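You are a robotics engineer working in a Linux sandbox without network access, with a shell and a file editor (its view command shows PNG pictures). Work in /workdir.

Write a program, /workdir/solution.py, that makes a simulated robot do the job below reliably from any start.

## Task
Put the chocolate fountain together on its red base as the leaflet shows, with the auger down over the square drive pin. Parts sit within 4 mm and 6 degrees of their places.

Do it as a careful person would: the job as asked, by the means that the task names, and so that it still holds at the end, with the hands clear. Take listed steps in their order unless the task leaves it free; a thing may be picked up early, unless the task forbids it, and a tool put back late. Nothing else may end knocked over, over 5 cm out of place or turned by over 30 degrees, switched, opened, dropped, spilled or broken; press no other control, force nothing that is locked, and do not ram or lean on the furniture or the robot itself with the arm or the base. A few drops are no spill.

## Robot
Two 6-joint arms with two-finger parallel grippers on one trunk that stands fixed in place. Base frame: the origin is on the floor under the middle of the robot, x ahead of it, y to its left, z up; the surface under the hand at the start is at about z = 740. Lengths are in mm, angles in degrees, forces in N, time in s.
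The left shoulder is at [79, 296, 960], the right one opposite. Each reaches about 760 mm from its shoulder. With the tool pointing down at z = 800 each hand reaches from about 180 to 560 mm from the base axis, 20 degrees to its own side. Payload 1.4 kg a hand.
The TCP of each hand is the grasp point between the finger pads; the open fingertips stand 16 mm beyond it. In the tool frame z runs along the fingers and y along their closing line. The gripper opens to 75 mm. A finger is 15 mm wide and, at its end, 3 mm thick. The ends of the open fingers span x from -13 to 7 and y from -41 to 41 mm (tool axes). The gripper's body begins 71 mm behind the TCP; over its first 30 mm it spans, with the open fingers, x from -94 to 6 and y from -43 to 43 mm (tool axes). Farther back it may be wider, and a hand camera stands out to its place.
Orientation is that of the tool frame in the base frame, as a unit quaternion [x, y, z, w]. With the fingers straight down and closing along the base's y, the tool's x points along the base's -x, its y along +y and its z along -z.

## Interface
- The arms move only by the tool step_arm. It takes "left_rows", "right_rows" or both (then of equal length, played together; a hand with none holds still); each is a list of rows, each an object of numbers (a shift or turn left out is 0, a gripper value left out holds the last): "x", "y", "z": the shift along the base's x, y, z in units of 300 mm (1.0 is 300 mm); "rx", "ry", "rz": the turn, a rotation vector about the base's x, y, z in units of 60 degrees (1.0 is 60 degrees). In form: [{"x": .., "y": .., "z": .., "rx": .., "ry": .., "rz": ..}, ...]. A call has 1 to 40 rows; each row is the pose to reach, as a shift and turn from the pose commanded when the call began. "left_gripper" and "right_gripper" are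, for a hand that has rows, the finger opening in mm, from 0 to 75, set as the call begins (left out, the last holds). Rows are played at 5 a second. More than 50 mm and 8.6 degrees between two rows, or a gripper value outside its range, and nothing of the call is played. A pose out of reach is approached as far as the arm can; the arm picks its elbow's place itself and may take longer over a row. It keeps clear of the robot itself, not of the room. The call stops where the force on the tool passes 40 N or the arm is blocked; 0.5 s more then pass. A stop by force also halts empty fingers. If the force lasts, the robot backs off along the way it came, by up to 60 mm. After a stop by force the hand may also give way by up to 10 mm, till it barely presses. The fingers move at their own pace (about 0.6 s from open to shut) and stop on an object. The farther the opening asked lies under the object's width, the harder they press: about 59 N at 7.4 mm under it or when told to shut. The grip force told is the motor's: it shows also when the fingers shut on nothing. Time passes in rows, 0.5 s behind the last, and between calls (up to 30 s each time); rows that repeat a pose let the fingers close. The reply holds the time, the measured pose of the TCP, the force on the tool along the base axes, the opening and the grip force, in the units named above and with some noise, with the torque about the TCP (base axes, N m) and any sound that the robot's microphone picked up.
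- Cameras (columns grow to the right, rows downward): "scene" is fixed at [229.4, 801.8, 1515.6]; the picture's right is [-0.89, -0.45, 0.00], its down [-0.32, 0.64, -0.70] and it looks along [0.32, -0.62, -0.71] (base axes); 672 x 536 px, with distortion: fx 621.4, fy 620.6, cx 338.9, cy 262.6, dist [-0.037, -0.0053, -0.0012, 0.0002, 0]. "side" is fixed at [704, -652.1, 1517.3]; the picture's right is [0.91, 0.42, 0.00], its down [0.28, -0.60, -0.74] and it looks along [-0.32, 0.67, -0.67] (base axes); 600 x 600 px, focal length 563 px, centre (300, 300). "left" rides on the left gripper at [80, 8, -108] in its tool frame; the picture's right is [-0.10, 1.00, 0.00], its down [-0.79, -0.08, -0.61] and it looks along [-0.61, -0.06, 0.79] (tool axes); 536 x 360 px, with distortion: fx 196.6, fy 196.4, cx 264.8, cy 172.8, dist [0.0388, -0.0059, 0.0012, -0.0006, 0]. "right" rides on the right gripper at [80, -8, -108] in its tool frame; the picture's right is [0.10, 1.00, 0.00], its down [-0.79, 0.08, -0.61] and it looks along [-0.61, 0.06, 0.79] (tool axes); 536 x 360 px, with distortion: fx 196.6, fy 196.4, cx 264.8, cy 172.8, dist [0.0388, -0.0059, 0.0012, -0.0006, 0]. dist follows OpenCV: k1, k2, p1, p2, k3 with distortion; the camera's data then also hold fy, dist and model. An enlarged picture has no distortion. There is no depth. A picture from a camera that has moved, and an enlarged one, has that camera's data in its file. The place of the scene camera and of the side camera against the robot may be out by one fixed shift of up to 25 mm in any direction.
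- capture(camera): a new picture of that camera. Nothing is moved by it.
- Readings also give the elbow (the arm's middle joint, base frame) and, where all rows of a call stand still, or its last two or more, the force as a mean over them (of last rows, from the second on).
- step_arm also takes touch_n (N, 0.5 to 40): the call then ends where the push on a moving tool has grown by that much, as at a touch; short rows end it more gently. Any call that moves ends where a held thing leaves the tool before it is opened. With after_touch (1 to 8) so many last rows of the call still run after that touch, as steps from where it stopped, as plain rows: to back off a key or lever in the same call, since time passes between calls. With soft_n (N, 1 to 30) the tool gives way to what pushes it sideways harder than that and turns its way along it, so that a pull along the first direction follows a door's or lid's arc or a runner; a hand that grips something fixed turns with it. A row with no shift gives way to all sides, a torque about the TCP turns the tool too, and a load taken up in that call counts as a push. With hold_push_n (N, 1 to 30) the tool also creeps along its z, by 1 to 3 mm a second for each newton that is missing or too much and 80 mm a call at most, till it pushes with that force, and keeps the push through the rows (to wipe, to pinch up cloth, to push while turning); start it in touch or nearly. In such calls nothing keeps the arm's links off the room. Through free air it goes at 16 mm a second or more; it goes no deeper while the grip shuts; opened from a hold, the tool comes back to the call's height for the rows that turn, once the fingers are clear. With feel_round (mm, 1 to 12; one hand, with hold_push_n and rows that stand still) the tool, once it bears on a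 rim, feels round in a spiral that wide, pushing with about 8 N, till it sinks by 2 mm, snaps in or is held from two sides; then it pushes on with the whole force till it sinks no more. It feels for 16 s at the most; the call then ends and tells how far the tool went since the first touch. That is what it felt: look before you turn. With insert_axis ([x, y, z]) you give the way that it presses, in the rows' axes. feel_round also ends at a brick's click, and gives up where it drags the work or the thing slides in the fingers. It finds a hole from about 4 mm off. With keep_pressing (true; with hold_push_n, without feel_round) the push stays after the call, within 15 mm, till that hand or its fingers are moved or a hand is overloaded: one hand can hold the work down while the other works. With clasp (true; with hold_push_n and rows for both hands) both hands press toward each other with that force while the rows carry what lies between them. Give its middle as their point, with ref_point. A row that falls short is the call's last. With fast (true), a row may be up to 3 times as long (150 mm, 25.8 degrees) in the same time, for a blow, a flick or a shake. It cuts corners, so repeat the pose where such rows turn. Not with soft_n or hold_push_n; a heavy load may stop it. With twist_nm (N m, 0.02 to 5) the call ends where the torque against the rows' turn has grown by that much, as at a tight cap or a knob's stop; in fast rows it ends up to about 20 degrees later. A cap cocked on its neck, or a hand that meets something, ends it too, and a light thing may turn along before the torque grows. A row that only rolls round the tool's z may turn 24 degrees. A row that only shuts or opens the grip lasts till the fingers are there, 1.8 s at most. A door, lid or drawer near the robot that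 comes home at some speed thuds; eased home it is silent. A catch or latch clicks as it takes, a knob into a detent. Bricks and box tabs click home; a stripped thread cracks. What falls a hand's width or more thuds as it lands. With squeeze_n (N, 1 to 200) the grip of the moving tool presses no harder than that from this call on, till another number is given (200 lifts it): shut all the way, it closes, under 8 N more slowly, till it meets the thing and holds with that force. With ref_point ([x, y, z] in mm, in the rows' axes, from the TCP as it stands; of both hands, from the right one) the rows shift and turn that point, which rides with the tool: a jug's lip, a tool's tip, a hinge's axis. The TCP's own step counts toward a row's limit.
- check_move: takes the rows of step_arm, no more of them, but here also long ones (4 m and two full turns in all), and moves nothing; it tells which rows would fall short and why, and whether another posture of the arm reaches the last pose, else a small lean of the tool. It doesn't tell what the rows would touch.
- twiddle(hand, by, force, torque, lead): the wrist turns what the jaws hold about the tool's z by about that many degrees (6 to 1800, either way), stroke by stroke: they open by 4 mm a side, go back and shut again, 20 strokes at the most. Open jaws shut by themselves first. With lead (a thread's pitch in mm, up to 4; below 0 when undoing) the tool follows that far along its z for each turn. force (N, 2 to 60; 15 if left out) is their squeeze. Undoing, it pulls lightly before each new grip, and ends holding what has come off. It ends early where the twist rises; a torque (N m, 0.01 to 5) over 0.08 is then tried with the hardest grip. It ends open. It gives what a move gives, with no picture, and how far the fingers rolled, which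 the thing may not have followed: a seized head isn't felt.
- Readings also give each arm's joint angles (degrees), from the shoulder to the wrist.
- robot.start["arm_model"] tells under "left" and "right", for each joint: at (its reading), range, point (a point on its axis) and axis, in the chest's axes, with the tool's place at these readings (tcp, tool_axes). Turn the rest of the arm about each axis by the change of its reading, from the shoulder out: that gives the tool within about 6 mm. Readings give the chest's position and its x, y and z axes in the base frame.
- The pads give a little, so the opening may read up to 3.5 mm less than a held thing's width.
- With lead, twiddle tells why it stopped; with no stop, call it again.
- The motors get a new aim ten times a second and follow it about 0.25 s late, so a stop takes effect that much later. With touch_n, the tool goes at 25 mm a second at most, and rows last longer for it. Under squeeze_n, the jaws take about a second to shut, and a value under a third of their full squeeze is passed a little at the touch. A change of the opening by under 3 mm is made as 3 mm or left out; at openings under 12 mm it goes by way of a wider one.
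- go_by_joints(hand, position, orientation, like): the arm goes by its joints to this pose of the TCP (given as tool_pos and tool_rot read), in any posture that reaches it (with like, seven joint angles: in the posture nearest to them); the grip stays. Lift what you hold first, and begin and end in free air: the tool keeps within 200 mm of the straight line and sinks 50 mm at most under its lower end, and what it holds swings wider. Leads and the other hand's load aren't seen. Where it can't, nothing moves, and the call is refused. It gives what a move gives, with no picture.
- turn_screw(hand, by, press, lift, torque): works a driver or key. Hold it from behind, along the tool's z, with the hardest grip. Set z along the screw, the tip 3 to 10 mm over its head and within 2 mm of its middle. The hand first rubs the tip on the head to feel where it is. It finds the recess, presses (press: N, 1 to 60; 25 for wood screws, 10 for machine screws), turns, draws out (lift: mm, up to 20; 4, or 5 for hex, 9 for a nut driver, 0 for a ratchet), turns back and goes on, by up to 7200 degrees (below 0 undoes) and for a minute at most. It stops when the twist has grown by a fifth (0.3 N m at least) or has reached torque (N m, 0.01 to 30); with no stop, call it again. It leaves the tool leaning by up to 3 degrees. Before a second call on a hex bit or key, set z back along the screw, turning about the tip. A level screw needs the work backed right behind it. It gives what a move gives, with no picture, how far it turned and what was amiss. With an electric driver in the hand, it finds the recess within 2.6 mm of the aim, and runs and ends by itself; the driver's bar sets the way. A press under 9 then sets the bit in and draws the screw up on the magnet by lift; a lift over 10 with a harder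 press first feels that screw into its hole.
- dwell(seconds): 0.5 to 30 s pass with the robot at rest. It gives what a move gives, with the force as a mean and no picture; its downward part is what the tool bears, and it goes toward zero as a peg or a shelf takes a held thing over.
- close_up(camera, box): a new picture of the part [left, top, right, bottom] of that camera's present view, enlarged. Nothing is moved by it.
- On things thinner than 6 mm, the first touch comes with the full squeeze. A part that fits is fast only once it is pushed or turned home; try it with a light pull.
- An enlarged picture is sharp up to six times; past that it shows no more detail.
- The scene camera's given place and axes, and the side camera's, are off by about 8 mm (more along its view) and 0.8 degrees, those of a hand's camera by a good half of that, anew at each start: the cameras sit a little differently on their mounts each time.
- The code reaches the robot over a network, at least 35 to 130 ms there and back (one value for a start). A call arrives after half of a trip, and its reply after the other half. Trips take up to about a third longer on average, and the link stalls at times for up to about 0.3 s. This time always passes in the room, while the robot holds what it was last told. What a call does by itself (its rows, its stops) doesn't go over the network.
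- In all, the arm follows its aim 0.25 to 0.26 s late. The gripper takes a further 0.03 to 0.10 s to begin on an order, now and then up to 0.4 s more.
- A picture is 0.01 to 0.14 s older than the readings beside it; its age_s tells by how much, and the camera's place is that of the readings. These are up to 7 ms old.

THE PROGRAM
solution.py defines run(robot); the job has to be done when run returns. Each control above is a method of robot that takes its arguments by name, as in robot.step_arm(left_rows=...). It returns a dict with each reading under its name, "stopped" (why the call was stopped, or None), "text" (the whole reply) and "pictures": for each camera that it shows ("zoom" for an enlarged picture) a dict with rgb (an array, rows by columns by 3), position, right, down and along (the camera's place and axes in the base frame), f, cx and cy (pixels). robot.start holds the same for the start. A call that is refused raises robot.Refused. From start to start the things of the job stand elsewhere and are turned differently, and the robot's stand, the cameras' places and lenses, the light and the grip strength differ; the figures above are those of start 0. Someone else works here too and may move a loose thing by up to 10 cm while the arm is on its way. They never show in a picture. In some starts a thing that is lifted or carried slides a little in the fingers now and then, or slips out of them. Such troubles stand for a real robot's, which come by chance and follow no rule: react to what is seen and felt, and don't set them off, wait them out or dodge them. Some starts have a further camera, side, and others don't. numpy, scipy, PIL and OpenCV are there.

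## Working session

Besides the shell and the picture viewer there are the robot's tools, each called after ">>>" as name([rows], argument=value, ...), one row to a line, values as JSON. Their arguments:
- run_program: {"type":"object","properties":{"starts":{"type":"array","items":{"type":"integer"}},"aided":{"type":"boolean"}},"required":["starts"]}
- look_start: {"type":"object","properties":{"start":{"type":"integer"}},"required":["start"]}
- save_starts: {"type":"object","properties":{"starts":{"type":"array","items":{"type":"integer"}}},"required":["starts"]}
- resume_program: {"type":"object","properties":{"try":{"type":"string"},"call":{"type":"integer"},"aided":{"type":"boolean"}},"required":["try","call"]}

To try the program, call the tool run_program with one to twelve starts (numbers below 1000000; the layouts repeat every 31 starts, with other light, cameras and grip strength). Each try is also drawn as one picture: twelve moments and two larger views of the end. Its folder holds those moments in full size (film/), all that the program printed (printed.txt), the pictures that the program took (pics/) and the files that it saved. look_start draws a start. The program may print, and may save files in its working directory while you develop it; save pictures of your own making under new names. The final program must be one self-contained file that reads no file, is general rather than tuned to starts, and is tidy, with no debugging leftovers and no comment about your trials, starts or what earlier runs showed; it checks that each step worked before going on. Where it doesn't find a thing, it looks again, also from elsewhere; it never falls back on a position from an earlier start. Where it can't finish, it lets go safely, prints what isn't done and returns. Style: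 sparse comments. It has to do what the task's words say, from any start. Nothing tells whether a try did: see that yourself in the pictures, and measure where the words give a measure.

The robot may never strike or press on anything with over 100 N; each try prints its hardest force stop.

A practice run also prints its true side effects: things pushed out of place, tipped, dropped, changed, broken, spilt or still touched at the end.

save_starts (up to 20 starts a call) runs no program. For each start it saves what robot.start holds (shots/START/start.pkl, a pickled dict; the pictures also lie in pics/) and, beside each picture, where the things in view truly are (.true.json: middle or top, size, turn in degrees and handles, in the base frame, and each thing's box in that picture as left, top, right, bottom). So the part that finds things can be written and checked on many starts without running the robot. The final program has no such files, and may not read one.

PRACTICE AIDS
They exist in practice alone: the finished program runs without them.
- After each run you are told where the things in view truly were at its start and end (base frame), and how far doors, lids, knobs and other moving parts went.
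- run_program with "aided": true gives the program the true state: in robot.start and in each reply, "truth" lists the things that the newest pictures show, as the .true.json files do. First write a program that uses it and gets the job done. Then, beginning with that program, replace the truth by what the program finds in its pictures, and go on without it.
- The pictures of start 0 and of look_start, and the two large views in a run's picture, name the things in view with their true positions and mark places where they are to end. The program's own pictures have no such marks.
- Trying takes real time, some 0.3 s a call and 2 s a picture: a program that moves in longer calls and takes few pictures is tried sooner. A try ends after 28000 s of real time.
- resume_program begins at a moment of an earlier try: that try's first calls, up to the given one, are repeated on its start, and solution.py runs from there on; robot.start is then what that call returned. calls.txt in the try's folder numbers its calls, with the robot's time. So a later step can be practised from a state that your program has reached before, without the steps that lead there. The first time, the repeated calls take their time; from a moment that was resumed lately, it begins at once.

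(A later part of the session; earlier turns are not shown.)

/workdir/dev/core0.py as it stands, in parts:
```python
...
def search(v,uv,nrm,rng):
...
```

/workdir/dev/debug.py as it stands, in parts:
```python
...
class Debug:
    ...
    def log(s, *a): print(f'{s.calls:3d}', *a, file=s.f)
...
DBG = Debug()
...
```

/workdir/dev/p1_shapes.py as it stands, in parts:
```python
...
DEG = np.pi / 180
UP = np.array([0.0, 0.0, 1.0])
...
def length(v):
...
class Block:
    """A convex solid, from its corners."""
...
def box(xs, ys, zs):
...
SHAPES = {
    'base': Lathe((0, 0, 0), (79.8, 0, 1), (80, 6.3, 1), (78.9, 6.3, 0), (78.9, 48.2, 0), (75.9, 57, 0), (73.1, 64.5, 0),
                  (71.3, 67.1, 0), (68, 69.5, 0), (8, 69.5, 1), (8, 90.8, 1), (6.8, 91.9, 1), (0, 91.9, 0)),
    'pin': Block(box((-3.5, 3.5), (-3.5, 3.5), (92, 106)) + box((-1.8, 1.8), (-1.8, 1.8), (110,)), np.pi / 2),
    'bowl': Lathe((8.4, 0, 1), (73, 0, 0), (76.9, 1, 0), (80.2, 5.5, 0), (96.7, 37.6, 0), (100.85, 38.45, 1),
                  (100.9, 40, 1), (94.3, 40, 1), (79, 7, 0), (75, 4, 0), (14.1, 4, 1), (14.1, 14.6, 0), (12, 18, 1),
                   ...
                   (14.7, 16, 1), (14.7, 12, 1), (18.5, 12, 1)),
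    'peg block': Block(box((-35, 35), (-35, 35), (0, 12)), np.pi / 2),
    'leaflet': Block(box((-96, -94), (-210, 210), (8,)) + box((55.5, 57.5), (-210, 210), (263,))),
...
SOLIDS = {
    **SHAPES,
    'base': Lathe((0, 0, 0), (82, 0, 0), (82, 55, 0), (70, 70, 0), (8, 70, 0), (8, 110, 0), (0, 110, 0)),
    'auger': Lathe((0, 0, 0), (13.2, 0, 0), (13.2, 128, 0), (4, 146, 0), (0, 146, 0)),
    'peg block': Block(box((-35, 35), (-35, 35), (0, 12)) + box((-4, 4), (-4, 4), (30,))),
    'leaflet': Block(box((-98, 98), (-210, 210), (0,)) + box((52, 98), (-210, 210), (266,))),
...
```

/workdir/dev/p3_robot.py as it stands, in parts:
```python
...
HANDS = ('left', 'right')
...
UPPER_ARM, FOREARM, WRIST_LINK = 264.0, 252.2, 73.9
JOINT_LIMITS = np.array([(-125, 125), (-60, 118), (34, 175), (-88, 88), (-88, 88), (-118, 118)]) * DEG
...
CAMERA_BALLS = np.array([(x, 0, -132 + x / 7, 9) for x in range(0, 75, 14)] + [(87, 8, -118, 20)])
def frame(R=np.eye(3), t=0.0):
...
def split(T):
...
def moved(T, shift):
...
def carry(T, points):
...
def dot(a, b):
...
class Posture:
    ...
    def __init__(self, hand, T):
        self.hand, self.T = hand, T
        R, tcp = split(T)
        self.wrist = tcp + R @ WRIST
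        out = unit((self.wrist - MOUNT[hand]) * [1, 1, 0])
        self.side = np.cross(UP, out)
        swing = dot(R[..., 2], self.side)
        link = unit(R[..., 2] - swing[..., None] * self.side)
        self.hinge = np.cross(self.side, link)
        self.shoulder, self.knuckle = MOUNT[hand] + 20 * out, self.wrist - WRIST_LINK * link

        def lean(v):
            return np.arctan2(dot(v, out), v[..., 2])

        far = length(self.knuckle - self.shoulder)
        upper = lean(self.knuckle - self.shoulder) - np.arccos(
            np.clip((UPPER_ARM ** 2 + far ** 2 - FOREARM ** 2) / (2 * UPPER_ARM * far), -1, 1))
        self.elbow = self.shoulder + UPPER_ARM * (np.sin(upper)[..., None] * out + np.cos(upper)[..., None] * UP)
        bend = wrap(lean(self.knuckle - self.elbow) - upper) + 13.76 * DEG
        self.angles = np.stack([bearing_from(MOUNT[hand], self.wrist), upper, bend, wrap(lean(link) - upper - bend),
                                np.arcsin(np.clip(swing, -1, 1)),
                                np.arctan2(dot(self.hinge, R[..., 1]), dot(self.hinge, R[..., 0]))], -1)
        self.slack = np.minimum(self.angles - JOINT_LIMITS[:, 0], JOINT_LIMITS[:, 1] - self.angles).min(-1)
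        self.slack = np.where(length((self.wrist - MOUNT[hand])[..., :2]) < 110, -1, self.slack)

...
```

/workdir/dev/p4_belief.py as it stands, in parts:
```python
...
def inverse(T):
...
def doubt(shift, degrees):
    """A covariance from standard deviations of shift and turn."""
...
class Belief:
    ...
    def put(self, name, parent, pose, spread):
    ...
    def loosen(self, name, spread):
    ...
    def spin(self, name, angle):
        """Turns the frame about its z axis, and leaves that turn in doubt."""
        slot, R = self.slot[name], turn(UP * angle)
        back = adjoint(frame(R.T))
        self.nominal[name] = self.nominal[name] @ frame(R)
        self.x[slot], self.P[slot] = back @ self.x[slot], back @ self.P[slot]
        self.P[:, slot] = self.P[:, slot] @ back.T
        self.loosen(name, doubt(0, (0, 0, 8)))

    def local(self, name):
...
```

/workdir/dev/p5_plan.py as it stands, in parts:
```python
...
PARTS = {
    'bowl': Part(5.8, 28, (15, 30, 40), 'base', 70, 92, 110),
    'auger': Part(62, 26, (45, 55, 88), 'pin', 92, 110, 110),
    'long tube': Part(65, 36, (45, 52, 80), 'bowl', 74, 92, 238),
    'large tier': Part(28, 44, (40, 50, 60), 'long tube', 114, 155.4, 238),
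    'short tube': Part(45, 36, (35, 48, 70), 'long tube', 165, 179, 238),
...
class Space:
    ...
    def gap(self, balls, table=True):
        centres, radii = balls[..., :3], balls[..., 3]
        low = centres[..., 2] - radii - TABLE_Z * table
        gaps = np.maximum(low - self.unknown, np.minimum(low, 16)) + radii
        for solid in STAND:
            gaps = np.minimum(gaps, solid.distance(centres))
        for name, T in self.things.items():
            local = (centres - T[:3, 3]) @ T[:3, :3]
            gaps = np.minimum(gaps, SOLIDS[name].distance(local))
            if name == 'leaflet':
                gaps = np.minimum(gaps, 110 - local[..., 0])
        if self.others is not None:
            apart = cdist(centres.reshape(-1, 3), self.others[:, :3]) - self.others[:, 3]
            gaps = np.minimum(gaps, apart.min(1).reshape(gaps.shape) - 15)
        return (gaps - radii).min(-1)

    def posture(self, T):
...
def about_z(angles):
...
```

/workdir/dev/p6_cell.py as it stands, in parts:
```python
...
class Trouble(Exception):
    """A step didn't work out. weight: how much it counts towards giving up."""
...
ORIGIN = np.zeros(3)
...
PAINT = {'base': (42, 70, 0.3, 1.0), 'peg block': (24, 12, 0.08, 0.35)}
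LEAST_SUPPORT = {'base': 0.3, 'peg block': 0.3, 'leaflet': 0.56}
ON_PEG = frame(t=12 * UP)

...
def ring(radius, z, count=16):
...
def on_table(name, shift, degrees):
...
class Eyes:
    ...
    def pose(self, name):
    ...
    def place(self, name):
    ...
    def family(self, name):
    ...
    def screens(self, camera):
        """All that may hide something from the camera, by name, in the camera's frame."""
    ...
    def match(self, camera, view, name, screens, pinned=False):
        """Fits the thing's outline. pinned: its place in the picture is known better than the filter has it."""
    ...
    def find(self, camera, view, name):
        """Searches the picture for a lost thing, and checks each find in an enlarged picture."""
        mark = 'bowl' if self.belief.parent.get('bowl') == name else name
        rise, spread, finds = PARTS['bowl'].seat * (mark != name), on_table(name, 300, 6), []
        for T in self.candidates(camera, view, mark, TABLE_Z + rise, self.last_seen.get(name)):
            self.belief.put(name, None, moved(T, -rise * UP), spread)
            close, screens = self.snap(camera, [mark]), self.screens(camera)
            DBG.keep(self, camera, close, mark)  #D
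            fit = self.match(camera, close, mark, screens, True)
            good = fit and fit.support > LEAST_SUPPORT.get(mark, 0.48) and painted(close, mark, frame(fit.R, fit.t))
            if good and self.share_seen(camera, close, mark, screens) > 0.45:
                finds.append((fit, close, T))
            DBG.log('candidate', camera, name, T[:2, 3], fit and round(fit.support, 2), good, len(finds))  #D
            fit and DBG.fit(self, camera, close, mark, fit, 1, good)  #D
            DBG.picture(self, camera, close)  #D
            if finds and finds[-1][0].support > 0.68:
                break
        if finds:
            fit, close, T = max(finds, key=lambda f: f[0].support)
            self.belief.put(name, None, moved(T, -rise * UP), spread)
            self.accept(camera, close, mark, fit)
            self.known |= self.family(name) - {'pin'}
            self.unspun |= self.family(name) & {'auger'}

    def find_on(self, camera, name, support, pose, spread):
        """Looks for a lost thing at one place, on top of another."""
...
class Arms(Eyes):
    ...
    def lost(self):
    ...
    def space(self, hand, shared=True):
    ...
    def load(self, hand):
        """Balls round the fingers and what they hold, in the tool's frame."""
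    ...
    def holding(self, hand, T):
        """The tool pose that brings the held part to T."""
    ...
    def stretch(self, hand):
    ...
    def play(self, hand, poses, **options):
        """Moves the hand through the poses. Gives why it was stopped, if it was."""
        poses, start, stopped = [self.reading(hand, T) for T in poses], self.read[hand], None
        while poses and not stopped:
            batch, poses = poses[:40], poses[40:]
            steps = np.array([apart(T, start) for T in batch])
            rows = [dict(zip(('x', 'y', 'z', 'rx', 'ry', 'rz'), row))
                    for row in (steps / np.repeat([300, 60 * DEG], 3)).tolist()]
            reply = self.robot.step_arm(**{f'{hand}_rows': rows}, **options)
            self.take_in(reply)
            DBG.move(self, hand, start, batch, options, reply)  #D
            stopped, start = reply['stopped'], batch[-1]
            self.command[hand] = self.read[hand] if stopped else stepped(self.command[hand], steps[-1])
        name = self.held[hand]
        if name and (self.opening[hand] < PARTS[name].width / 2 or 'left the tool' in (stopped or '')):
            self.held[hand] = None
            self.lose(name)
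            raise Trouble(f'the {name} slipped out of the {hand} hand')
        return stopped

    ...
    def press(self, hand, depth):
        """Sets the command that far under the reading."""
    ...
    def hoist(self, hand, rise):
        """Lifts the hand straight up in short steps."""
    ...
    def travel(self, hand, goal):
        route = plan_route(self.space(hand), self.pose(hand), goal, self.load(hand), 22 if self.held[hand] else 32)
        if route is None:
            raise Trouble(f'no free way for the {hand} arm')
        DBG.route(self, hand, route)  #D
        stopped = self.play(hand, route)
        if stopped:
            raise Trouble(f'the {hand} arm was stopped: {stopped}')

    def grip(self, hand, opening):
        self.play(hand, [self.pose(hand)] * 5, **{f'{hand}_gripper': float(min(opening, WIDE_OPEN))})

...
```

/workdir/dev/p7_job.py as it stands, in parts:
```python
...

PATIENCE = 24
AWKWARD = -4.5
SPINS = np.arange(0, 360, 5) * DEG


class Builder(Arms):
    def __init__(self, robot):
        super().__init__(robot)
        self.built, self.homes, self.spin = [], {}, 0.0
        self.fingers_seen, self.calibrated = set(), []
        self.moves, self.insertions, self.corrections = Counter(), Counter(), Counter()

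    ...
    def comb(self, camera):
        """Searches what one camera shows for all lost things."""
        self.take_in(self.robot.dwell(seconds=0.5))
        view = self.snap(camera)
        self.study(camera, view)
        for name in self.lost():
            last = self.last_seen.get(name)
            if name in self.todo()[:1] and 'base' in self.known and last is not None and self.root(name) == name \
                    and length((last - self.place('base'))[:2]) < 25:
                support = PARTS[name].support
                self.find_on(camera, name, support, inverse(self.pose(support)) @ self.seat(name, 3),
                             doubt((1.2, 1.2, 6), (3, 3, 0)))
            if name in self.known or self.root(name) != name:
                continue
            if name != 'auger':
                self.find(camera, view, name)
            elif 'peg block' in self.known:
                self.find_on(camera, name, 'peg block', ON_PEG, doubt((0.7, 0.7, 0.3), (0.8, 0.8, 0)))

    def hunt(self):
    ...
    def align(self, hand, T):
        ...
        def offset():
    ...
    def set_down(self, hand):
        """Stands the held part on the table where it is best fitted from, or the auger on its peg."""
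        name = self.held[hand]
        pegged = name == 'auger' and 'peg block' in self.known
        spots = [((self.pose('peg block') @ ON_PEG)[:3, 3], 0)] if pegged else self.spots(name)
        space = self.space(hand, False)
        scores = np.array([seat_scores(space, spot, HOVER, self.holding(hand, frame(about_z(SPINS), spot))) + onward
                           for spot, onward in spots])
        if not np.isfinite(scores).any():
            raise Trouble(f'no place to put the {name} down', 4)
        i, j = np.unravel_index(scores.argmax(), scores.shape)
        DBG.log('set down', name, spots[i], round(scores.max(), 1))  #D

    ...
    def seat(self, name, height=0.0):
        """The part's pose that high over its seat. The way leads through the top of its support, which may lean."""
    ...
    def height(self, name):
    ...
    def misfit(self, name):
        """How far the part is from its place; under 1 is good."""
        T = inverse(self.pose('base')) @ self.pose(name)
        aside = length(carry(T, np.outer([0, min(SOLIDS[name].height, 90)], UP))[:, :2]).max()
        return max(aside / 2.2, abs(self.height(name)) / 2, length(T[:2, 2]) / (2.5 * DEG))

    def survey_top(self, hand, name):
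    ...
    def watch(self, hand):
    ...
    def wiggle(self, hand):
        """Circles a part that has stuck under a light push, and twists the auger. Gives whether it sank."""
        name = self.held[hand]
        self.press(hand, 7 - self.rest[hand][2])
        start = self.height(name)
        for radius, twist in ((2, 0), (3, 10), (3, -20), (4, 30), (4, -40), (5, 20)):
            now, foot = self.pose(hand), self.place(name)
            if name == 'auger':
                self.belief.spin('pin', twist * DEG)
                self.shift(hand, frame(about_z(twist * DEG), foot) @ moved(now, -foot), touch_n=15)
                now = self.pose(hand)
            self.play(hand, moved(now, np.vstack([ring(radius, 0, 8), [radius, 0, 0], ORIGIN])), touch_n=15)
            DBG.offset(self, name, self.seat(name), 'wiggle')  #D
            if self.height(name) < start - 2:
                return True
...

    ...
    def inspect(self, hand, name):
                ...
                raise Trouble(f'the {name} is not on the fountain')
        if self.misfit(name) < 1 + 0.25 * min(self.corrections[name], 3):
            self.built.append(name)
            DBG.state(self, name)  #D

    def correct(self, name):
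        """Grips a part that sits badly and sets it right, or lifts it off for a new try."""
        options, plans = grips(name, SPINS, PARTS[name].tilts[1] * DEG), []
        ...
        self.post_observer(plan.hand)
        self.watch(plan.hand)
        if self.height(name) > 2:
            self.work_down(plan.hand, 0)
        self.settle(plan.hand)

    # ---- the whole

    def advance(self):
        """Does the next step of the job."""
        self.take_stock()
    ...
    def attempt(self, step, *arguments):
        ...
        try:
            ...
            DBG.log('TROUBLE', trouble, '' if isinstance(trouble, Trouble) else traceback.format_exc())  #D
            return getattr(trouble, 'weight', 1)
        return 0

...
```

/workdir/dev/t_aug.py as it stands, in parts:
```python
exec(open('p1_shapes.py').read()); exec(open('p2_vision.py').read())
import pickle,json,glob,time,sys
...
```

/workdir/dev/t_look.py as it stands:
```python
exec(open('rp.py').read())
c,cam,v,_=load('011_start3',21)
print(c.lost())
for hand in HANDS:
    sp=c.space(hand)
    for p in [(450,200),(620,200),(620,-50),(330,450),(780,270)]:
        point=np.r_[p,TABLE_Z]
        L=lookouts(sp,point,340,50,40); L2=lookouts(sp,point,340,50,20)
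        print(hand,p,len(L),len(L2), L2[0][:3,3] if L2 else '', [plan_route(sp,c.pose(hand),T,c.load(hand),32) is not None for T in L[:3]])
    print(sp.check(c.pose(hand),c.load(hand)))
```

```bash
cd /workdir/runs; python3 - <<'E'
import glob,re
for d in sorted(glob.glob('011*')):
    L=open(d+'/log.txt').read().split('\n'); cur=None; out={}; rel=False
    for l in L:
        m=re.search(r'===== (.*) (None|left|right)',l)
        if m: cur=m.group(1)
        if re.search(r'op (74|75)',l): rel=True
        elif ' op ' in l and re.search(r'mv l',l): rel=False
        m=re.search(r'off \[(.*?)\] rot \[(.*?)\].*misfit (.*)',l)
        if m and rel and float(m.group(3))<5:
            o=[float(x) for x in m.group(1).split()]; r=[float(x) for x in m.group(2).split()]
            out.setdefault(cur,[]).append(f"{(o[0]**2+o[1]**2)**.5:.1f}/{(r[0]**2+r[1]**2)**.5:.1f}")
    print(d,' | '.join(k[:7]+' '+' '.join(v) for k,v in out.items()))
E
```

```text
011_start0 bowl 0.6/0.1 | auger 0.4/0.1 | long tu 1.1/0.1 | large t 2.0/0.1 | short t 0.7/1.7 | small t 0.4/2.0 | crown 1.4/2.0 1.4/2.1 1.9/2.2 1.1/1.0
011_start10 bowl 0.7/0.1 | auger 0.5/0.1 | long tu 1.3/0.1 1.4/0.2 | large t 2.2/0.1 | short t 0.5/0.2 1.0/2.7 1.0/2.7 1.1/2.7 1.4/0.5 2.7/0.8 0.9/0.4 1.4/3.4 1.4/3.4 1.2/3.0 1.0/3.7 1.0/3.8 1.1/4.0 0.7/0.5 2.4/0.8 1.2/0.2 1.3/1.2 | small t 1.4/0.8 | crown 0.4/3.6 0.4/3.7 0.7/3.4 0.6/4.2 0.6/4.3 1.1/4.4 0.1/0.9
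011_start12 bowl 0.7/0.1 | auger 0.4/0.1 | long tu 1.2/0.1 | large t 2.1/0.1 | short t 0.9/0.6 | small t 1.5/0.6 | crown 0.7/1.3
011_start13 bowl 0.7/0.2 | auger 0.6/0.2 | long tu 0.9/0.1 | large t 0.9/0.1 | short t 0.4/0.1 | small t 1.6/0.2 | crown 1.0/0.1
011_start15 bowl 0.6/0.1 | auger 0.3/0.1 | long tu 1.5/0.2 | large t 0.7/0.1 | short t 0.7/0.2 | small t 0.0/0.3 | crown 0.4/0.2
011_start19 bowl 0.3/0.3 | auger 0.4/0.2 | long tu 1.0/0.2 | large t 0.8/0.3 | short t 0.6/2.1 0.6/2.1 0.8/2.1 0.7/3.5 0.8/3.5 0.5/3.5 0.8/2.8 | small t 0.5/0.4 | crown 1.3/0.7
011_start21 bowl 0.6/0.2 | auger 0.1/0.2 | long tu 0.6/0.2 | large t 0.9/0.2 | short t 0.3/0.3 | small t 1.4/0.3 | crown 0.6/0.4
011_start27 bowl 0.2/0.2 | auger 0.7/0.4 | long tu 0.9/0.2 | large t 1.5/0.2 | short t 1.0/2.1 1.0/2.2 1.1/2.1 0.5/2.6 0.5/2.6 0.6/2.6 0.4/2.7 | small t 1.0/0.8 | crown 1.8/2.7 1.9/2.8 2.3/2.8 2.8/1.2
011_start3 
011_start6 bowl 0.6/0.1 | auger 0.6/0.2 | long tu 1.3/0.2 | large t 2.0/0.1 2.0/0.1 0.9/0.1 | short t 0.9/3.4 0.8/3.4 0.9/3.1 0.7/1.9 | small t 0.8/3.0 0.8/3.0 1.2/2.3 1.4/1.8 | crown 1.0/0.5
011_start7 
011_start8 bowl 0.8/0.2 | auger 0.3/0.1 | long tu 0.5/0.1 | large t 2.2/0.1 2.2/0.1 0.4/0.1 | short t 0.7/0.1 | small t 0.8/0.1 | crown 0.0/0.9
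```

```bash
cd /workdir/runs; python3 - <<'E'
import pickle,glob,numpy as np
for d in sorted(glob.glob('0*')):
    try: f=open(d+'/moves.pkl','rb')
    except: continue
    R=[]
    while True:
        try: R.append(pickle.load(f))
        except Exception: break
    for i,(n,k,kw,r) in enumerate(R):
        if 'left the tool' in r.get('text','') or 'thud' in r.get('text',''):
            print(d,n,r['stopped'])
            for n,k,kw,r in R[i-5:i+3]:
                print('  ',n,k,r['time_s'],r['left_tool_pos'],r['left_opening'],r['left_grip_force'],[(t['name'][9:],t['centre'],t['tilt']) for t in r.get('truth') or [] if t['foot_top_z'][0]>741 and 'auger' not in t['name'] or t['tilt']>3 and 'leaf' not in t['name']])
E
```

```text
010_start27 410 None
   401 step_arm 401.2 [409.9, 269.0, 983.0] 35.0 49.6 [('auger', [357.0, 290.0, 774.0], 72), ('r tube', [329.0, 217.0, 765.0], 87), ('ntain tier', [403.0, 268.0, 818.0], 16), ('er tube', [419.0, 272.0, 937.0], 0)]
   402 step_arm 402.1 [408.5, 270.0, 979.5] 35.0 50.3 [('auger', [357.0, 290.0, 774.0], 72), ('r tube', [329.0, 217.0, 765.0], 87), ('ntain tier', [403.0, 268.0, 818.0], 16), ('er tube', [418.0, 273.0, 933.0], 0)]
   403 step_arm 402.9 [408.5, 270.2, 979.3] 35.0 50.2 [('auger', [357.0, 290.0, 774.0], 72), ('r tube', [329.0, 217.0, 765.0], 87), ('ntain tier', [403.0, 268.0, 818.0], 16), ('er tube', [418.0, 273.0, 933.0], 0)]
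   404 dwell 404.0 [408.5, 270.2, 979.3] 35.0 49.9 [('auger', [357.0, 290.0, 774.0], 72), ('r tube', [329.0, 217.0, 765.0], 87), ('ntain tier', [403.0, 268.0, 818.0], 16), ('er tube', [418.0, 273.0, 933.0], 0)]
   409 step_arm 407.3 [408.5, 270.2, 979.2] 74.9 0.0 [('auger', [357.0, 290.0, 774.0], 72), ('r tube', [329.0, 217.0, 765.0], 87), ('ntain tier', [403.0, 268.0, 818.0], 16), ('er tube', [388.0, 671.0, 762.0], 90)]
   410 step_arm 408.7 [387.3, 270.8, 1050.0] 74.9 0.1 [('auger', [357.0, 290.0, 774.0], 72), ('r tube', [329.0, 217.0, 765.0], 87), ('ntain tier', [403.0, 268.0, 818.0], 16), ('er tube', [180.0, 910.0, 36.0], 74)]
   411 dwell 409.8 [387.2, 270.5, 1049.9] 74.9 0.0 [('auger', [357.0, 290.0, 774.0], 72), ('r tube', [329.0, 217.0, 765.0], 87), ('ntain tier', [403.0, 268.0, 818.0], 16), ('er tube', [-339.0, 409.0, 22.0], 90)]
   416 step_arm 416.9 [387.3, 270.4, 1050.2] 74.9 0.0 [('auger', [357.0, 290.0, 774.0], 72), ('r tube', [329.0, 217.0, 765.0], 87), ('ntain tier', [403.0, 268.0, 818.0], 16), ('er tube', [-1702.0, -3454.0, 22.0], 96), ('', [404.0, -735.0, 747.0], 90)]
010_start27 547 None
   538 step_arm 544.0 [411.8, 268.4, 1016.7] 54.5 49.7 [('auger', [357.0, 291.0, 774.0], 72), ('r tube', [328.0, 217.0, 765.0], 87), ('ntain tier', [402.0, 268.0, 818.0], 16), ('er tube', [-1692.0, -3429.0, 22.0], 90), ('ntain tier', [281.0, 290.0, 762.0], 180), ('crown', [419.0, 271.0, 982.0], 0)]
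   539 step_arm 544.8 [412.3, 269.2, 1014.3] 54.5 49.9 [('auger', [357.0, 291.0, 774.0], 72), ('r tube', [328.0, 217.0, 765.0], 87), ('ntain tier', [402.0, 268.0, 818.0], 16), ('er tube', [-1692.0, -3429.0, 22.0], 90), ('ntain tier', [281.0, 290.0, 762.0], 180), ('crown', [419.0, 271.0, 980.0], 0)]
   540 step_arm 545.7 [411.4, 269.0, 1010.6] 54.5 49.9 [('auger', [357.0, 291.0, 774.0], 72), ('r tube', [328.0, 217.0, 765.0], 87), ('ntain tier', [402.0, 268.0, 818.0], 16), ('er tube', [-1692.0, -3429.0, 22.0], 90), ('ntain tier', [281.0, 290.0, 762.0], 180), ('crown', [418.0, 270.0, 976.0], 0)]
   541 step_arm 546.4 [411.4, 269.0, 1010.6] 54.5 50.0 [('auger', [357.0, 291.0, 774.0], 72), ('r tube', [328.0, 217.0, 765.0], 87), ('ntain tier', [402.0, 268.0, 818.0], 16), ('er tube', [-1692.0, -3429.0, 22.0], 90), ('ntain tier', [281.0, 290.0, 762.0], 180), ('crown', [418.0, 270.0, 976.0], 0)]
   542 dwell 547.5 [411.4, 269.0, 1010.6] 54.5 49.5 [('auger', [357.0, 291.0, 774.0], 72), ('r tube', [328.0, 217.0, 765.0], 87), ('ntain tier', [402.0, 268.0, 818.0], 16), ('er tube', [-1692.0, -3429.0, 22.0], 90), ('ntain tier', [281.0, 290.0, 762.0], 180), ('crown', [418.0, 270.0, 976.0], 0)]
   547 step_arm 550.6 [411.3, 268.3, 1010.7] 74.9 0.1 [('auger', [357.0, 291.0, 774.0], 72), ('r tube', [328.0, 217.0, 765.0], 86), ('ntain tier', [402.0, 268.0, 818.0], 16), ('er tube', [-1692.0, -3429.0, 22.0], 90), ('ntain tier', [281.0, 290.0, 762.0], 180), ('crown', [434.0, 262.0, 851.0], 19)]
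   548 step_arm 552.0 [387.9, 269.5, 1079.6] 74.9 0.2 [('auger', [357.0, 291.0, 774.0], 72), ('r tube', [328.0, 217.0, 765.0], 86), ('ntain tier', [402.0, 268.0, 818.0], 16), ('er tube', [-1692.0, -3429.0, 22.0], 90), ('ntain tier', [281.0, 290.0, 762.0], 180), ('crown', [434.0, 262.0, 851.0], 19)]
   549 dwell 553.1 [388.0, 269.7, 1079.5] 74.9 0.0 [('auger', [357.0, 291.0, 774.0], 72), ('r tube', [328.0, 217.0, 765.0], 86), ('ntain tier', [402.0, 268.0, 818.0], 16), ('er tube', [-1692.0, -3429.0, 22.0], 90), ('ntain tier', [281.0, 290.0, 762.0], 180), ('crown', [434.0, 262.0, 851.0], 19)]
010_start8 447 stopped in row 1 (left hand): the held thing left the tool; the commanded pose is now the measured oneTraceback (most recent call last):
  File "<stdin>", line 13, in <module>
KeyError: 'foot_top_z'
```

```bash
cd /workdir/runs; python3 - <<'E'
import pickle,glob,numpy as np
for d in ['010_start8','011_start0']:
    f=open(d+'/moves.pkl','rb')
    R=[]
    while True:
        try: R.append(pickle.load(f))
        except Exception: break
    for i,(n,k,kw,r) in enumerate(R):
        if 'left the tool' in r.get('text',''):
            print(d,n,r['stopped'])
            for n,k,kw,r in R[i-5:i+4]:
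                print('  ',n,k,r['time_s'],r['left_tool_pos'],r['left_opening'],r['left_grip_force'],[(t['name'],t['centre'],t['tilt']) for t in r.get('truth') or [] if t['name'] in (('fountain bowl',) if d[:3]=='011' else ('fountain crown','small fountain tier'))])
E
grep -h -E "inhand" 011_start*/log.txt | awk '{print}' | wc -l; for d in 011_start0 011_start10 011_start6; do grep inhand $d/log.txt | cut -c1-80 | head -30; echo; done
```

```text
010_start8 447 stopped in row 1 (left hand): the held thing left the tool; the commanded pose is now the measured one
   441 step_arm 450.2 [497.6, -53.6, 789.8] 74.9 0.0 [('small fountain tier', [504.0, -47.0, 758.0], 0), ('fountain crown', [536.0, 213.0, 755.0], 0)]
   442 step_arm 451.0 [497.8, -53.2, 789.4] 74.9 0.0 [('small fountain tier', [504.0, -47.0, 758.0], 0), ('fountain crown', [536.0, 213.0, 755.0], 0)]
   443 step_arm 453.0 [498.1, -53.3, 790.1] 42.2 52.8 [('small fountain tier', [504.0, -47.0, 758.0], 0), ('fountain crown', [536.0, 213.0, 755.0], 0)]
   444 step_arm 454.4 [493.4, -48.8, 820.7] 43.2 0.1 [('small fountain tier', [500.0, -44.0, 761.0], 3), ('fountain crown', [536.0, 213.0, 755.0], 0)]
   445 dwell 455.4 [495.4, -50.5, 823.7] 0.0 41.2 [('small fountain tier', [501.0, -44.0, 758.0], 0), ('fountain crown', [536.0, 213.0, 755.0], 0)]
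   447 step_arm 456.5 [494.5, -50.0, 832.0] 0.0 41.3 [('small fountain tier', [501.0, -44.0, 758.0], 0), ('fountain crown', [536.0, 213.0, 755.0], 0)]
011_start0 185 stopped in row 5 (left hand): the held thing left the tool; the commanded pose is now the measured one
   177 step_arm 206.1 [474.8, 476.5, 781.7] 26.9 59.2 [('fountain bowl', [475.0, 470.0, 771.0], 1)]
   178 step_arm 207.3 [477.2, 477.7, 792.4] 26.9 58.7 [('fountain bowl', [477.0, 471.0, 781.0], 1)]
   179 step_arm 208.3 [477.4, 477.5, 803.8] 26.9 58.8 [('fountain bowl', [477.0, 473.0, 792.0], 0)]
   180 dwell 209.3 [477.0, 478.1, 803.4] 26.9 59.1 [('fountain bowl', [477.0, 473.0, 792.0], 0)]
   182 dwell 210.8 [477.0, 478.1, 803.4] 26.9 58.7 [('fountain bowl', [477.0, 473.0, 793.0], 0)]
   185 step_arm 213.4 [509.2, 408.0, 871.0] 0.0 45.4 [('fountain bowl', [493.0, 430.0, 760.0], 0)]
   186 step_arm 215.4 [509.0, 408.0, 870.6] 75.0 0.0 [('fountain bowl', [493.0, 430.0, 760.0], 0)]
   187 step_arm 217.5 [496.8, 404.6, 902.9] 75.0 0.0 [('fountain bowl', [493.0, 430.0, 760.0], 0)]
   188 step_arm 219.6 [484.5, 399.6, 938.2] 75.0 0.0 [('fountain bowl', [493.0, 430.0, 760.0], 0)]
178
 53 inhand [37.4  0.  52. ] tilt [37.9  0. ] spin 37.8
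 59 inhand [36.3  0.5 52.5] tilt [37.7 -0.3] spin 37.8
 62 inhand [36.3  0.5 52.5] tilt [37.6 -0.3] spin 37.8
127 inhand [ 9.   0.  25.9] tilt [25.6  0. ] spin 7.6
133 inhand [ 9.1 -0.1 25.6] tilt [25.5  0.5] spin 7.6
136 inhand [ 9.2 -0.1 25.5] tilt [25.5  0.5] spin 7.6
175 inhand [ 9.4  0.  21.1] tilt [30.8 -0. ] spin -22.2
181 inhand [ 9.5  0.1 20.8] tilt [30.8  0. ] spin -22.2
210 inhand [ 9.4  0.  20.3] tilt [30.6 -0. ] spin -22.5
216 inhand [ 9.6  0.  19.9] tilt [30.5  0.4] spin -22.5
301 inhand [60.8  0.  46.5] tilt [57.1  0. ] spin -45.5
307 inhand [60.  -0.5 46.8] tilt [57.2  0.5] spin -45.6
378 inhand [67.4  0.  40.3] tilt [65.3 -0. ] spin -22.2
384 inhand [66.8 -0.2 40.2] tilt [65.2  0.3] spin -22.2
485 inhand [29.3  0.  31.3] tilt [51.6  0. ] spin 30.0
491 inhand [28.   0.2 31.6] tilt [51.6 -0.2] spin 30.0
591 inhand [41.5  0.  44.9] tilt [46.3  0. ] spin 37.7
597 inhand [40.8  0.2 45.1] tilt [46.9 -0. ] spin 37.7
684 inhand [25.4  0.  30.7] tilt [49.4 -0. ] spin 52.6
690 inhand [24.  -0.1 31. ] tilt [49.3  0.6] spin 52.6
770 inhand [17.2  0.  21.6] tilt [49.7  0. ] spin 59.8
776 inhand [16.3  0.2 22.2] tilt [49.7 -0.2] spin 59.8
845 inhand [15.8  0.  22.3] tilt [44.4 -0. ] spin 60.0

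 46 inhand [ 9.   0.  22.1] tilt [22.7 -0. ] spin -52.5
 51 inhand [ 7.4 -0.1 21.9] tilt [22.6  0.4] spin -52.5
141 inhand [60.7  0.  47.4] tilt [57.1 -0. ] spin -129.2
146 inhand [58.6 -1.8 46.8] tilt [57.1  1.2] spin -129.9
220 inhand [65.3  0.  41.9] tilt [64.7 -0. ] spin -82.2
226 inhand [65.5 -0.1 41.1] tilt [64.8  0.1] spin -82.2
320 inhand [30.   0.  31.3] tilt [51.6  0. ] spin 75.2
326 inhand [28.7 -0.1 30.4] tilt [51.7  0.1] spin 75.2
435 inhand [46.1  0.  39.2] tilt [55.2 -0. ] spin -60.0
441 inhand [46.5 -0.  38.7] tilt [55.2 -0.1] spin -60.0
539 inhand [40.1  0.  44. ] tilt [47.3 -0. ] spin -60.0
606 inhand [41.9  0.  44. ] tilt [48.4  0. ] spin 14.7
659 inhand [43.   0.  45.4] tilt [47.9 -0. ] spin -59.9
727 inhand [27.6  0.  30.2] tilt [49.6 -0. ] spin 60.1
733 inhand [26.3  0.  29. ] tilt [49.6  0. ] spin 60.1
818 inhand [17.7  0.  23.7] tilt [42.7 -0. ] spin 30.1
824 inhand [16.4  0.2 23.2] tilt [42.4 -0.4] spin 30.1
923 inhand [16.9  0.  23.6] tilt [44.7  0. ] spin 24.9
990 inhand [16.4  0.  22.5] tilt [44.5  0. ] spin 30.3

 45 inhand [10.9  0.  20.7] tilt [30.7  0. ] spin -22.5
 51 inhand [10.5  0.  20. ] tilt [30.5 -0.2] spin -22.5
144 inhand [60.6  0.  47.6] tilt [56.7  0. ] spin -84.2
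150 inhand [59.4 -1.3 46.9] tilt [56.6  1.1] spin -84.4
226 inhand [66.2  0.  40.9] tilt [65.4  0. ] spin -7.4
232 inhand [64.8 -0.2 40.2] tilt [65.4  0.1] spin -7.4
325 inhand [30.2  0.  31.4] tilt [52.8 -0. ] spin 37.3
331 inhand [28.9  0.1 31.1] tilt [52.8 -0. ] spin 37.3
439 inhand [30.1  0.  31.9] tilt [49.9 -0. ] spin 39.9
477 inhand [24.   0.  30.7] tilt [45.6 -0. ] spin 0.2
483 inhand [24.  -0.1 30.4] tilt [45.2  0.1] spin 0.2
486 inhand [24.1 -0.1 30.4] tilt [45.2  0.1] spin 0.2
528 inhand [43.1  0.  43.8] tilt [47.6 -0. ] spin 52.7
534 inhand [40.4  0.2 44.7] tilt [47.5 -0.2] spin 52.7
622 inhand [41.5  0.  43.7] tilt [48.1  0. ] spin 54.9
674 inhand [25.4  0.  31. ] tilt [45.5  0. ] spin 67.2
680 inhand [24.   0.2 30.6] tilt [45.3 -0.2] spin 67.2
765 inhand [26.2  0.  29.9] tilt [45.5 -0. ] spin 70.3
811 inhand [20.3  0.  23.9] tilt [46.1 -0. ] spin 52.7
817 inhand [18.  -0.  23.5] tilt [46.  0.] spin 52.7
```

```bash
cd /workdir/dev; cat > t_blk.py <<'E'
exec(open('rp.py').read())
import re
S=[]
for d in sorted(glob.glob('/workdir/runs/011*')):
    k=0
    for l in open(d+'/log.txt'):
        m=re.search(r'pic (\d+) (\w+) x([\d.]+).*pebl(\d+)/(\d+)',l)
        if m and int(m.group(5))>70 and (float(m.group(3))>3 or m.group(2) in HANDS and float(m.group(3))>1.3) and k<3 and 'start3' not in d:
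            c,cam,v,nm=load(f'{d}/dbg/{int(m.group(1)):03d}.pkl')
            if 'peg block' in c.belief.slot: S.append((c,cam,v)); k+=1
print(len(S))
for w,h0,h1 in [(35,0,12),(34.6,0.3,11.7),(34.3,0.6,11.4),(34.6,0.8,11.7),(34,0.5,11.5),(35,0.5,11.5),(35.3,0,12)]:
    SHAPES['peg block']=Block(box((-w,w),(-w,w),(h0,h1)),np.pi/2); o=[]
    for c,cam,v in S:
        P=c.belief.P.copy(); c.belief.loosen('peg block',on_table('peg block',1,1))
        f=c.match(cam,v,'peg block',c.screens(cam),True); c.belief.P=P; o.append(f.support if f else 0)
    print(w,h0,h1,np.round(np.mean(o),2),np.round(np.sort(o)[:8]*100))
E
python3 t_blk.py
```

```text
32
35 0 12 0.47 [ 9.  9.  9. 12. 27. 35. 37. 38.]
34.6 0.3 11.7 0.49 [ 8.  9. 10. 14. 16. 27. 35. 40.]
34.3 0.6 11.4 0.5 [ 8.  8.  9. 10. 26. 35. 35. 36.]
34.6 0.8 11.7 0.51 [ 7. 11. 11. 16. 16. 27. 36. 40.]
34 0.5 11.5 0.47 [ 7.  7.  9. 11. 27. 31. 35. 35.]
35 0.5 11.5 0.5 [ 9.  9.  9. 11. 27. 36. 37. 40.]
35.3 0 12 0.44 [ 8.  9. 10. 10. 28. 34. 34. 36.]
```

```bash
cd /workdir/dev; mkdir -p old/v2; cp p[0-9]_*.py old/v2/; cat > ed.py <<'E'
def sub(f,a,b):
    s=open(f).read(); assert s.count(a)==1,(f,a,s.count(a)); open(f,'w').write(s.replace(a,b))
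E
python3 - <<'E'
from ed import sub
sub('p1_shapes.py',"'peg block': Block(box((-35, 35), (-35, 35), (0, 12)), np.pi / 2),","'peg block': Block(box((-34.7, 34.7), (-34.7, 34.7), (0.6, 11.7)), np.pi / 2),")
sub('p3_robot.py',"""        self.elbow = self.shoulder + UPPER_ARM * (np.sin(upper)[..., None] * out + np.cos(upper)[..., None] * UP)
""","""        along = np.sin(upper)[..., None] * out + np.cos(upper)[..., None] * UP
        self.elbow = self.shoulder + UPPER_ARM * along
""")
sub('p3_robot.py',"""        self.slack = np.minimum(self.angles - JOINT_LIMITS[:, 0], JOINT_LIMITS[:, 1] - self.angles).min(-1)
""","""        camera = tcp + R @ CAMERA_BALLS[-1, :3] - self.shoulder
        clear = length(camera - np.clip(dot(camera, along), 0, UPPER_ARM)[..., None] * along) - 65
        self.slack = np.minimum(self.angles - JOINT_LIMITS[:, 0], JOINT_LIMITS[:, 1] - self.angles).min(-1)
        self.slack = np.minimum(self.slack, clear / FOREARM)
""")
sub('p4_belief.py','''        """Turns the frame about its z axis, and leaves that turn in doubt."""''','''        """Turns the frame about its z axis under what stands on it, and leaves that turn in doubt."""''')
sub('p4_belief.py',"""        self.x[slot], self.P[slot] = back""","""        for child in [other for other, parent in self.parent.items() if parent == name]:
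            self.nominal[child] = frame(R.T) @ self.nominal[child]
        self.x[slot], self.P[slot] = back""")
sub('p5_plan.py',"np.maximum(low - self.unknown, np.minimum(low, 16))","np.maximum(low - self.unknown * (centres[..., 0] > 150), np.minimum(low, 16))")
sub('p6_cell.py',"""        mark = 'bowl' if self.belief.parent.get('bowl') == name else name
        rise, spread, finds = PARTS['bowl'].seat * (mark != name), on_table(name, 300, 6), []
""","""        mark = next((rider for rider in ('bowl', 'auger') if self.belief.parent.get(rider) == name), name)
        rise, spread, finds = 0 if mark == name else self.belief.local(mark)[2, 3], on_table(name, 300, 6), []
        if 'auger' in self.family(name):
            self.unspun |= self.family(name) & {'auger', 'peg block'}
""")
sub('p6_cell.py',"""            self.known |= self.family(name) - {'pin'}
            self.unspun |= self.family(name) & {'auger'}
""","""            self.known |= self.family(name) - {'pin'}
""")
sub('p6_cell.py',"LEAST_SUPPORT = {'base': 0.3, 'peg block': 0.3, 'leaflet': 0.56}\nON_PEG = frame(t=12 * UP)","LEAST_SUPPORT = {'base': 0.3, 'peg block': 0.4, 'leaflet': 0.56}\nON_PEG = frame(t=12 * UP), doubt((0.7, 0.7, 0.3), (0.8, 0.8, 0))")
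sub('p6_cell.py',"""            stopped, start = reply['stopped'], batch[-1]
""","""            stopped = reply['stopped'] or ('out of reach' if 'out of reach' in reply['text'] else None)
            start = batch[-1]
""")
sub('p6_cell.py',"""            raise Trouble(f'the {hand} arm was stopped: {stopped}')
""","""            raise Trouble(f'the {hand} arm was stopped: {stopped}')
        if length(self.stretch(hand)[:3]) > 15:
            self.command[hand] = self.read[hand]
""")
sub('p7_job.py',"""            if name != 'auger':
                self.find(camera, view, name)
            elif 'peg block' in self.known:
                self.find_on(camera, name, 'peg block', ON_PEG, doubt((0.7, 0.7, 0.3), (0.8, 0.8, 0)))
""","""            if name == 'peg block' and 'auger' in self.lost() and 'auger' not in self.built:
                self.belief.put('auger', name, *ON_PEG)
            if name != 'auger':
                self.find(camera, view, name)
            elif 'peg block' in self.known:
                self.find_on(camera, name, 'peg block', *ON_PEG)
""")
s=open('p7_job.py').read().replace("self.pose('peg block') @ ON_PEG)","self.pose('peg block') @ ON_PEG[0])"); open('p7_job.py','w').write(s)
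sub('p7_job.py','''        T = inverse(self.pose('base')) @ self.pose(name)
        aside = length(carry(T, np.outer([0, min(SOLIDS[name].height, 90)], UP))[:, :2]).max()
        return max(aside / 2.2, abs(self.height(name)) / 2, length(T[:2, 2]) / (2.5 * DEG))
''','''        axis = carry(self.pose(name), np.outer([0, min(SOLIDS[name].height, 90)], UP)) - self.place('base')
        return max(length(axis[:, :2]).max() / 2.7, abs(self.height(name)) / 2, self.lean(name) / (2.5 * DEG))

    def lean(self, name):
        return length(self.pose(name)[:2, 2])
''')
a=open('p7_job.py').read(); i=a.index("        self.press(hand, 7 - self.rest"); j=a.index("            DBG.offset(self, name, self.seat(name), 'wiggle')")
open('p7_job.py','w').write(a[:i]+"""        self.press(hand, 7)
        start = self.height(name)
        for radius in (1.5, 2.5, 3.5, 5):
            now, foot = self.pose(hand), self.place(name)
            twists = 3 * radius * DEG * np.sin(np.arange(13) * np.pi / 6) * (name == 'auger')
            path = frame(about_z(twists), foot + np.vstack([ring(radius, 0, 12), ORIGIN]))
            self.play(hand, path @ moved(now, -foot), touch_n=15)
"""+a[j:])
sub('p7_job.py',"""        if self.misfit(name) < 1 + 0.25 * min(self.corrections[name], 3):
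""","""        rocks = name == 'short tube' and self.lean(name) > 0.9 * DEG and self.corrections[name] < 3
        if self.misfit(name) < 1 + 0.25 * min(self.corrections[name], 3) and not rocks:
""")
sub('p7_job.py','''"""Grips a part that sits badly and sets it right, or lifts it off for a new try."""''','''"""Grips a part that sits badly and sets it right. The short tube, which bears the top, is turned to stand firm."""''')
sub('p7_job.py',"""        self.watch(plan.hand)
        if self.height(name) > 2:
""","""        self.watch(plan.hand)
        if name == 'short tube':
            self.hoist(plan.hand, 28)
            self.spin = max(self.spin - TWIST, self.spin + TWIST, key=lambda spin: self.space(plan.hand).posture(
                self.holding(plan.hand, frame(about_z(spin), self.place(name)))).slack)
            self.align(plan.hand, self.seat(name, 26))
            self.watch(plan.hand)
        if self.height(name) > 2:
""")
sub('p7_job.py',"SPINS = np.arange(0, 360, 5) * DEG\n","SPINS = np.arange(0, 360, 5) * DEG\nTWIST = 15 * DEG\n")
sub('p7_job.py',"""            return getattr(trouble, 'weight', 1)
""","""            self.setbacks[str(trouble)] += 1
            return getattr(trouble, 'weight', 1) + self.setbacks[str(trouble)] - 1
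""")
sub('p7_job.py',"self.moves, self.insertions, self.corrections = Counter(), Counter(), Counter()","self.moves, self.insertions, self.corrections, self.setbacks = Counter(), Counter(), Counter(), Counter()")
sub('p7_job.py',"PATIENCE = 24","PATIENCE = 36")
E
python3 build.py; python3 t_look.py; for s in 3 11 25; do python3 fake.py $s; grep -E "candidate.*peg|STATE found|Error|error" /tmp/fk/log.txt | cut -c1-300 | head -5; done
```

```text
2010 lines
['auger']
left (450, 200) 42 64 [346.9 226.4 926.3] [True, True, True]
left (620, 200) 23 28 [515.2 218.7 926.3] [True, True, True]
left (620, -50) 13 13 [459.5  50.3 948.7] [True, True, True]
left (330, 450) 47 67 [226.8 424.2 926.3] [True, True, True]
left (780, 270) 9 9 [590.9 277.9 948.7] [True, True, True]
(np.float64(66.0), np.float64(14.399227399585559))
right (450, 200) 15 15 [357.7  81.6 978.4] [True, True, True]
right (620, 200) 6 6 [ 430.2   30.6 1003.4] [True, True, True]
right (620, -50) 21 24 [522.8 -93.4 926.3] [True, True, True]
right (330, 450) 1 1 [ 213.   124.9 1079.9] [True]
right (780, 270) 0 0  []
(np.float64(66.0), np.float64(14.437995365756903))
Setback: not found: large tier, small tier, long tube, short tube, crown
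Setback: not found: large tier, small tier, long tube, short tube, crown
Not fitted: bowl, auger, long tube, large tier, short tube, small tier, crown
 17 candidate scene peg block [782. 264.] 0.49 True 1
Still running in the background as job /tmp/bash_jobs.1000/e9ba8e180035 (pid 4577).
```

```bash
kill -- -$(cat /tmp/bash_jobs.1000/e9ba8e180035/pid); cd /workdir; rm -rf runs/00[3-8]*; rm -rf runs/*/pics; du -sh runs
```

```text
2.4G	runs
```

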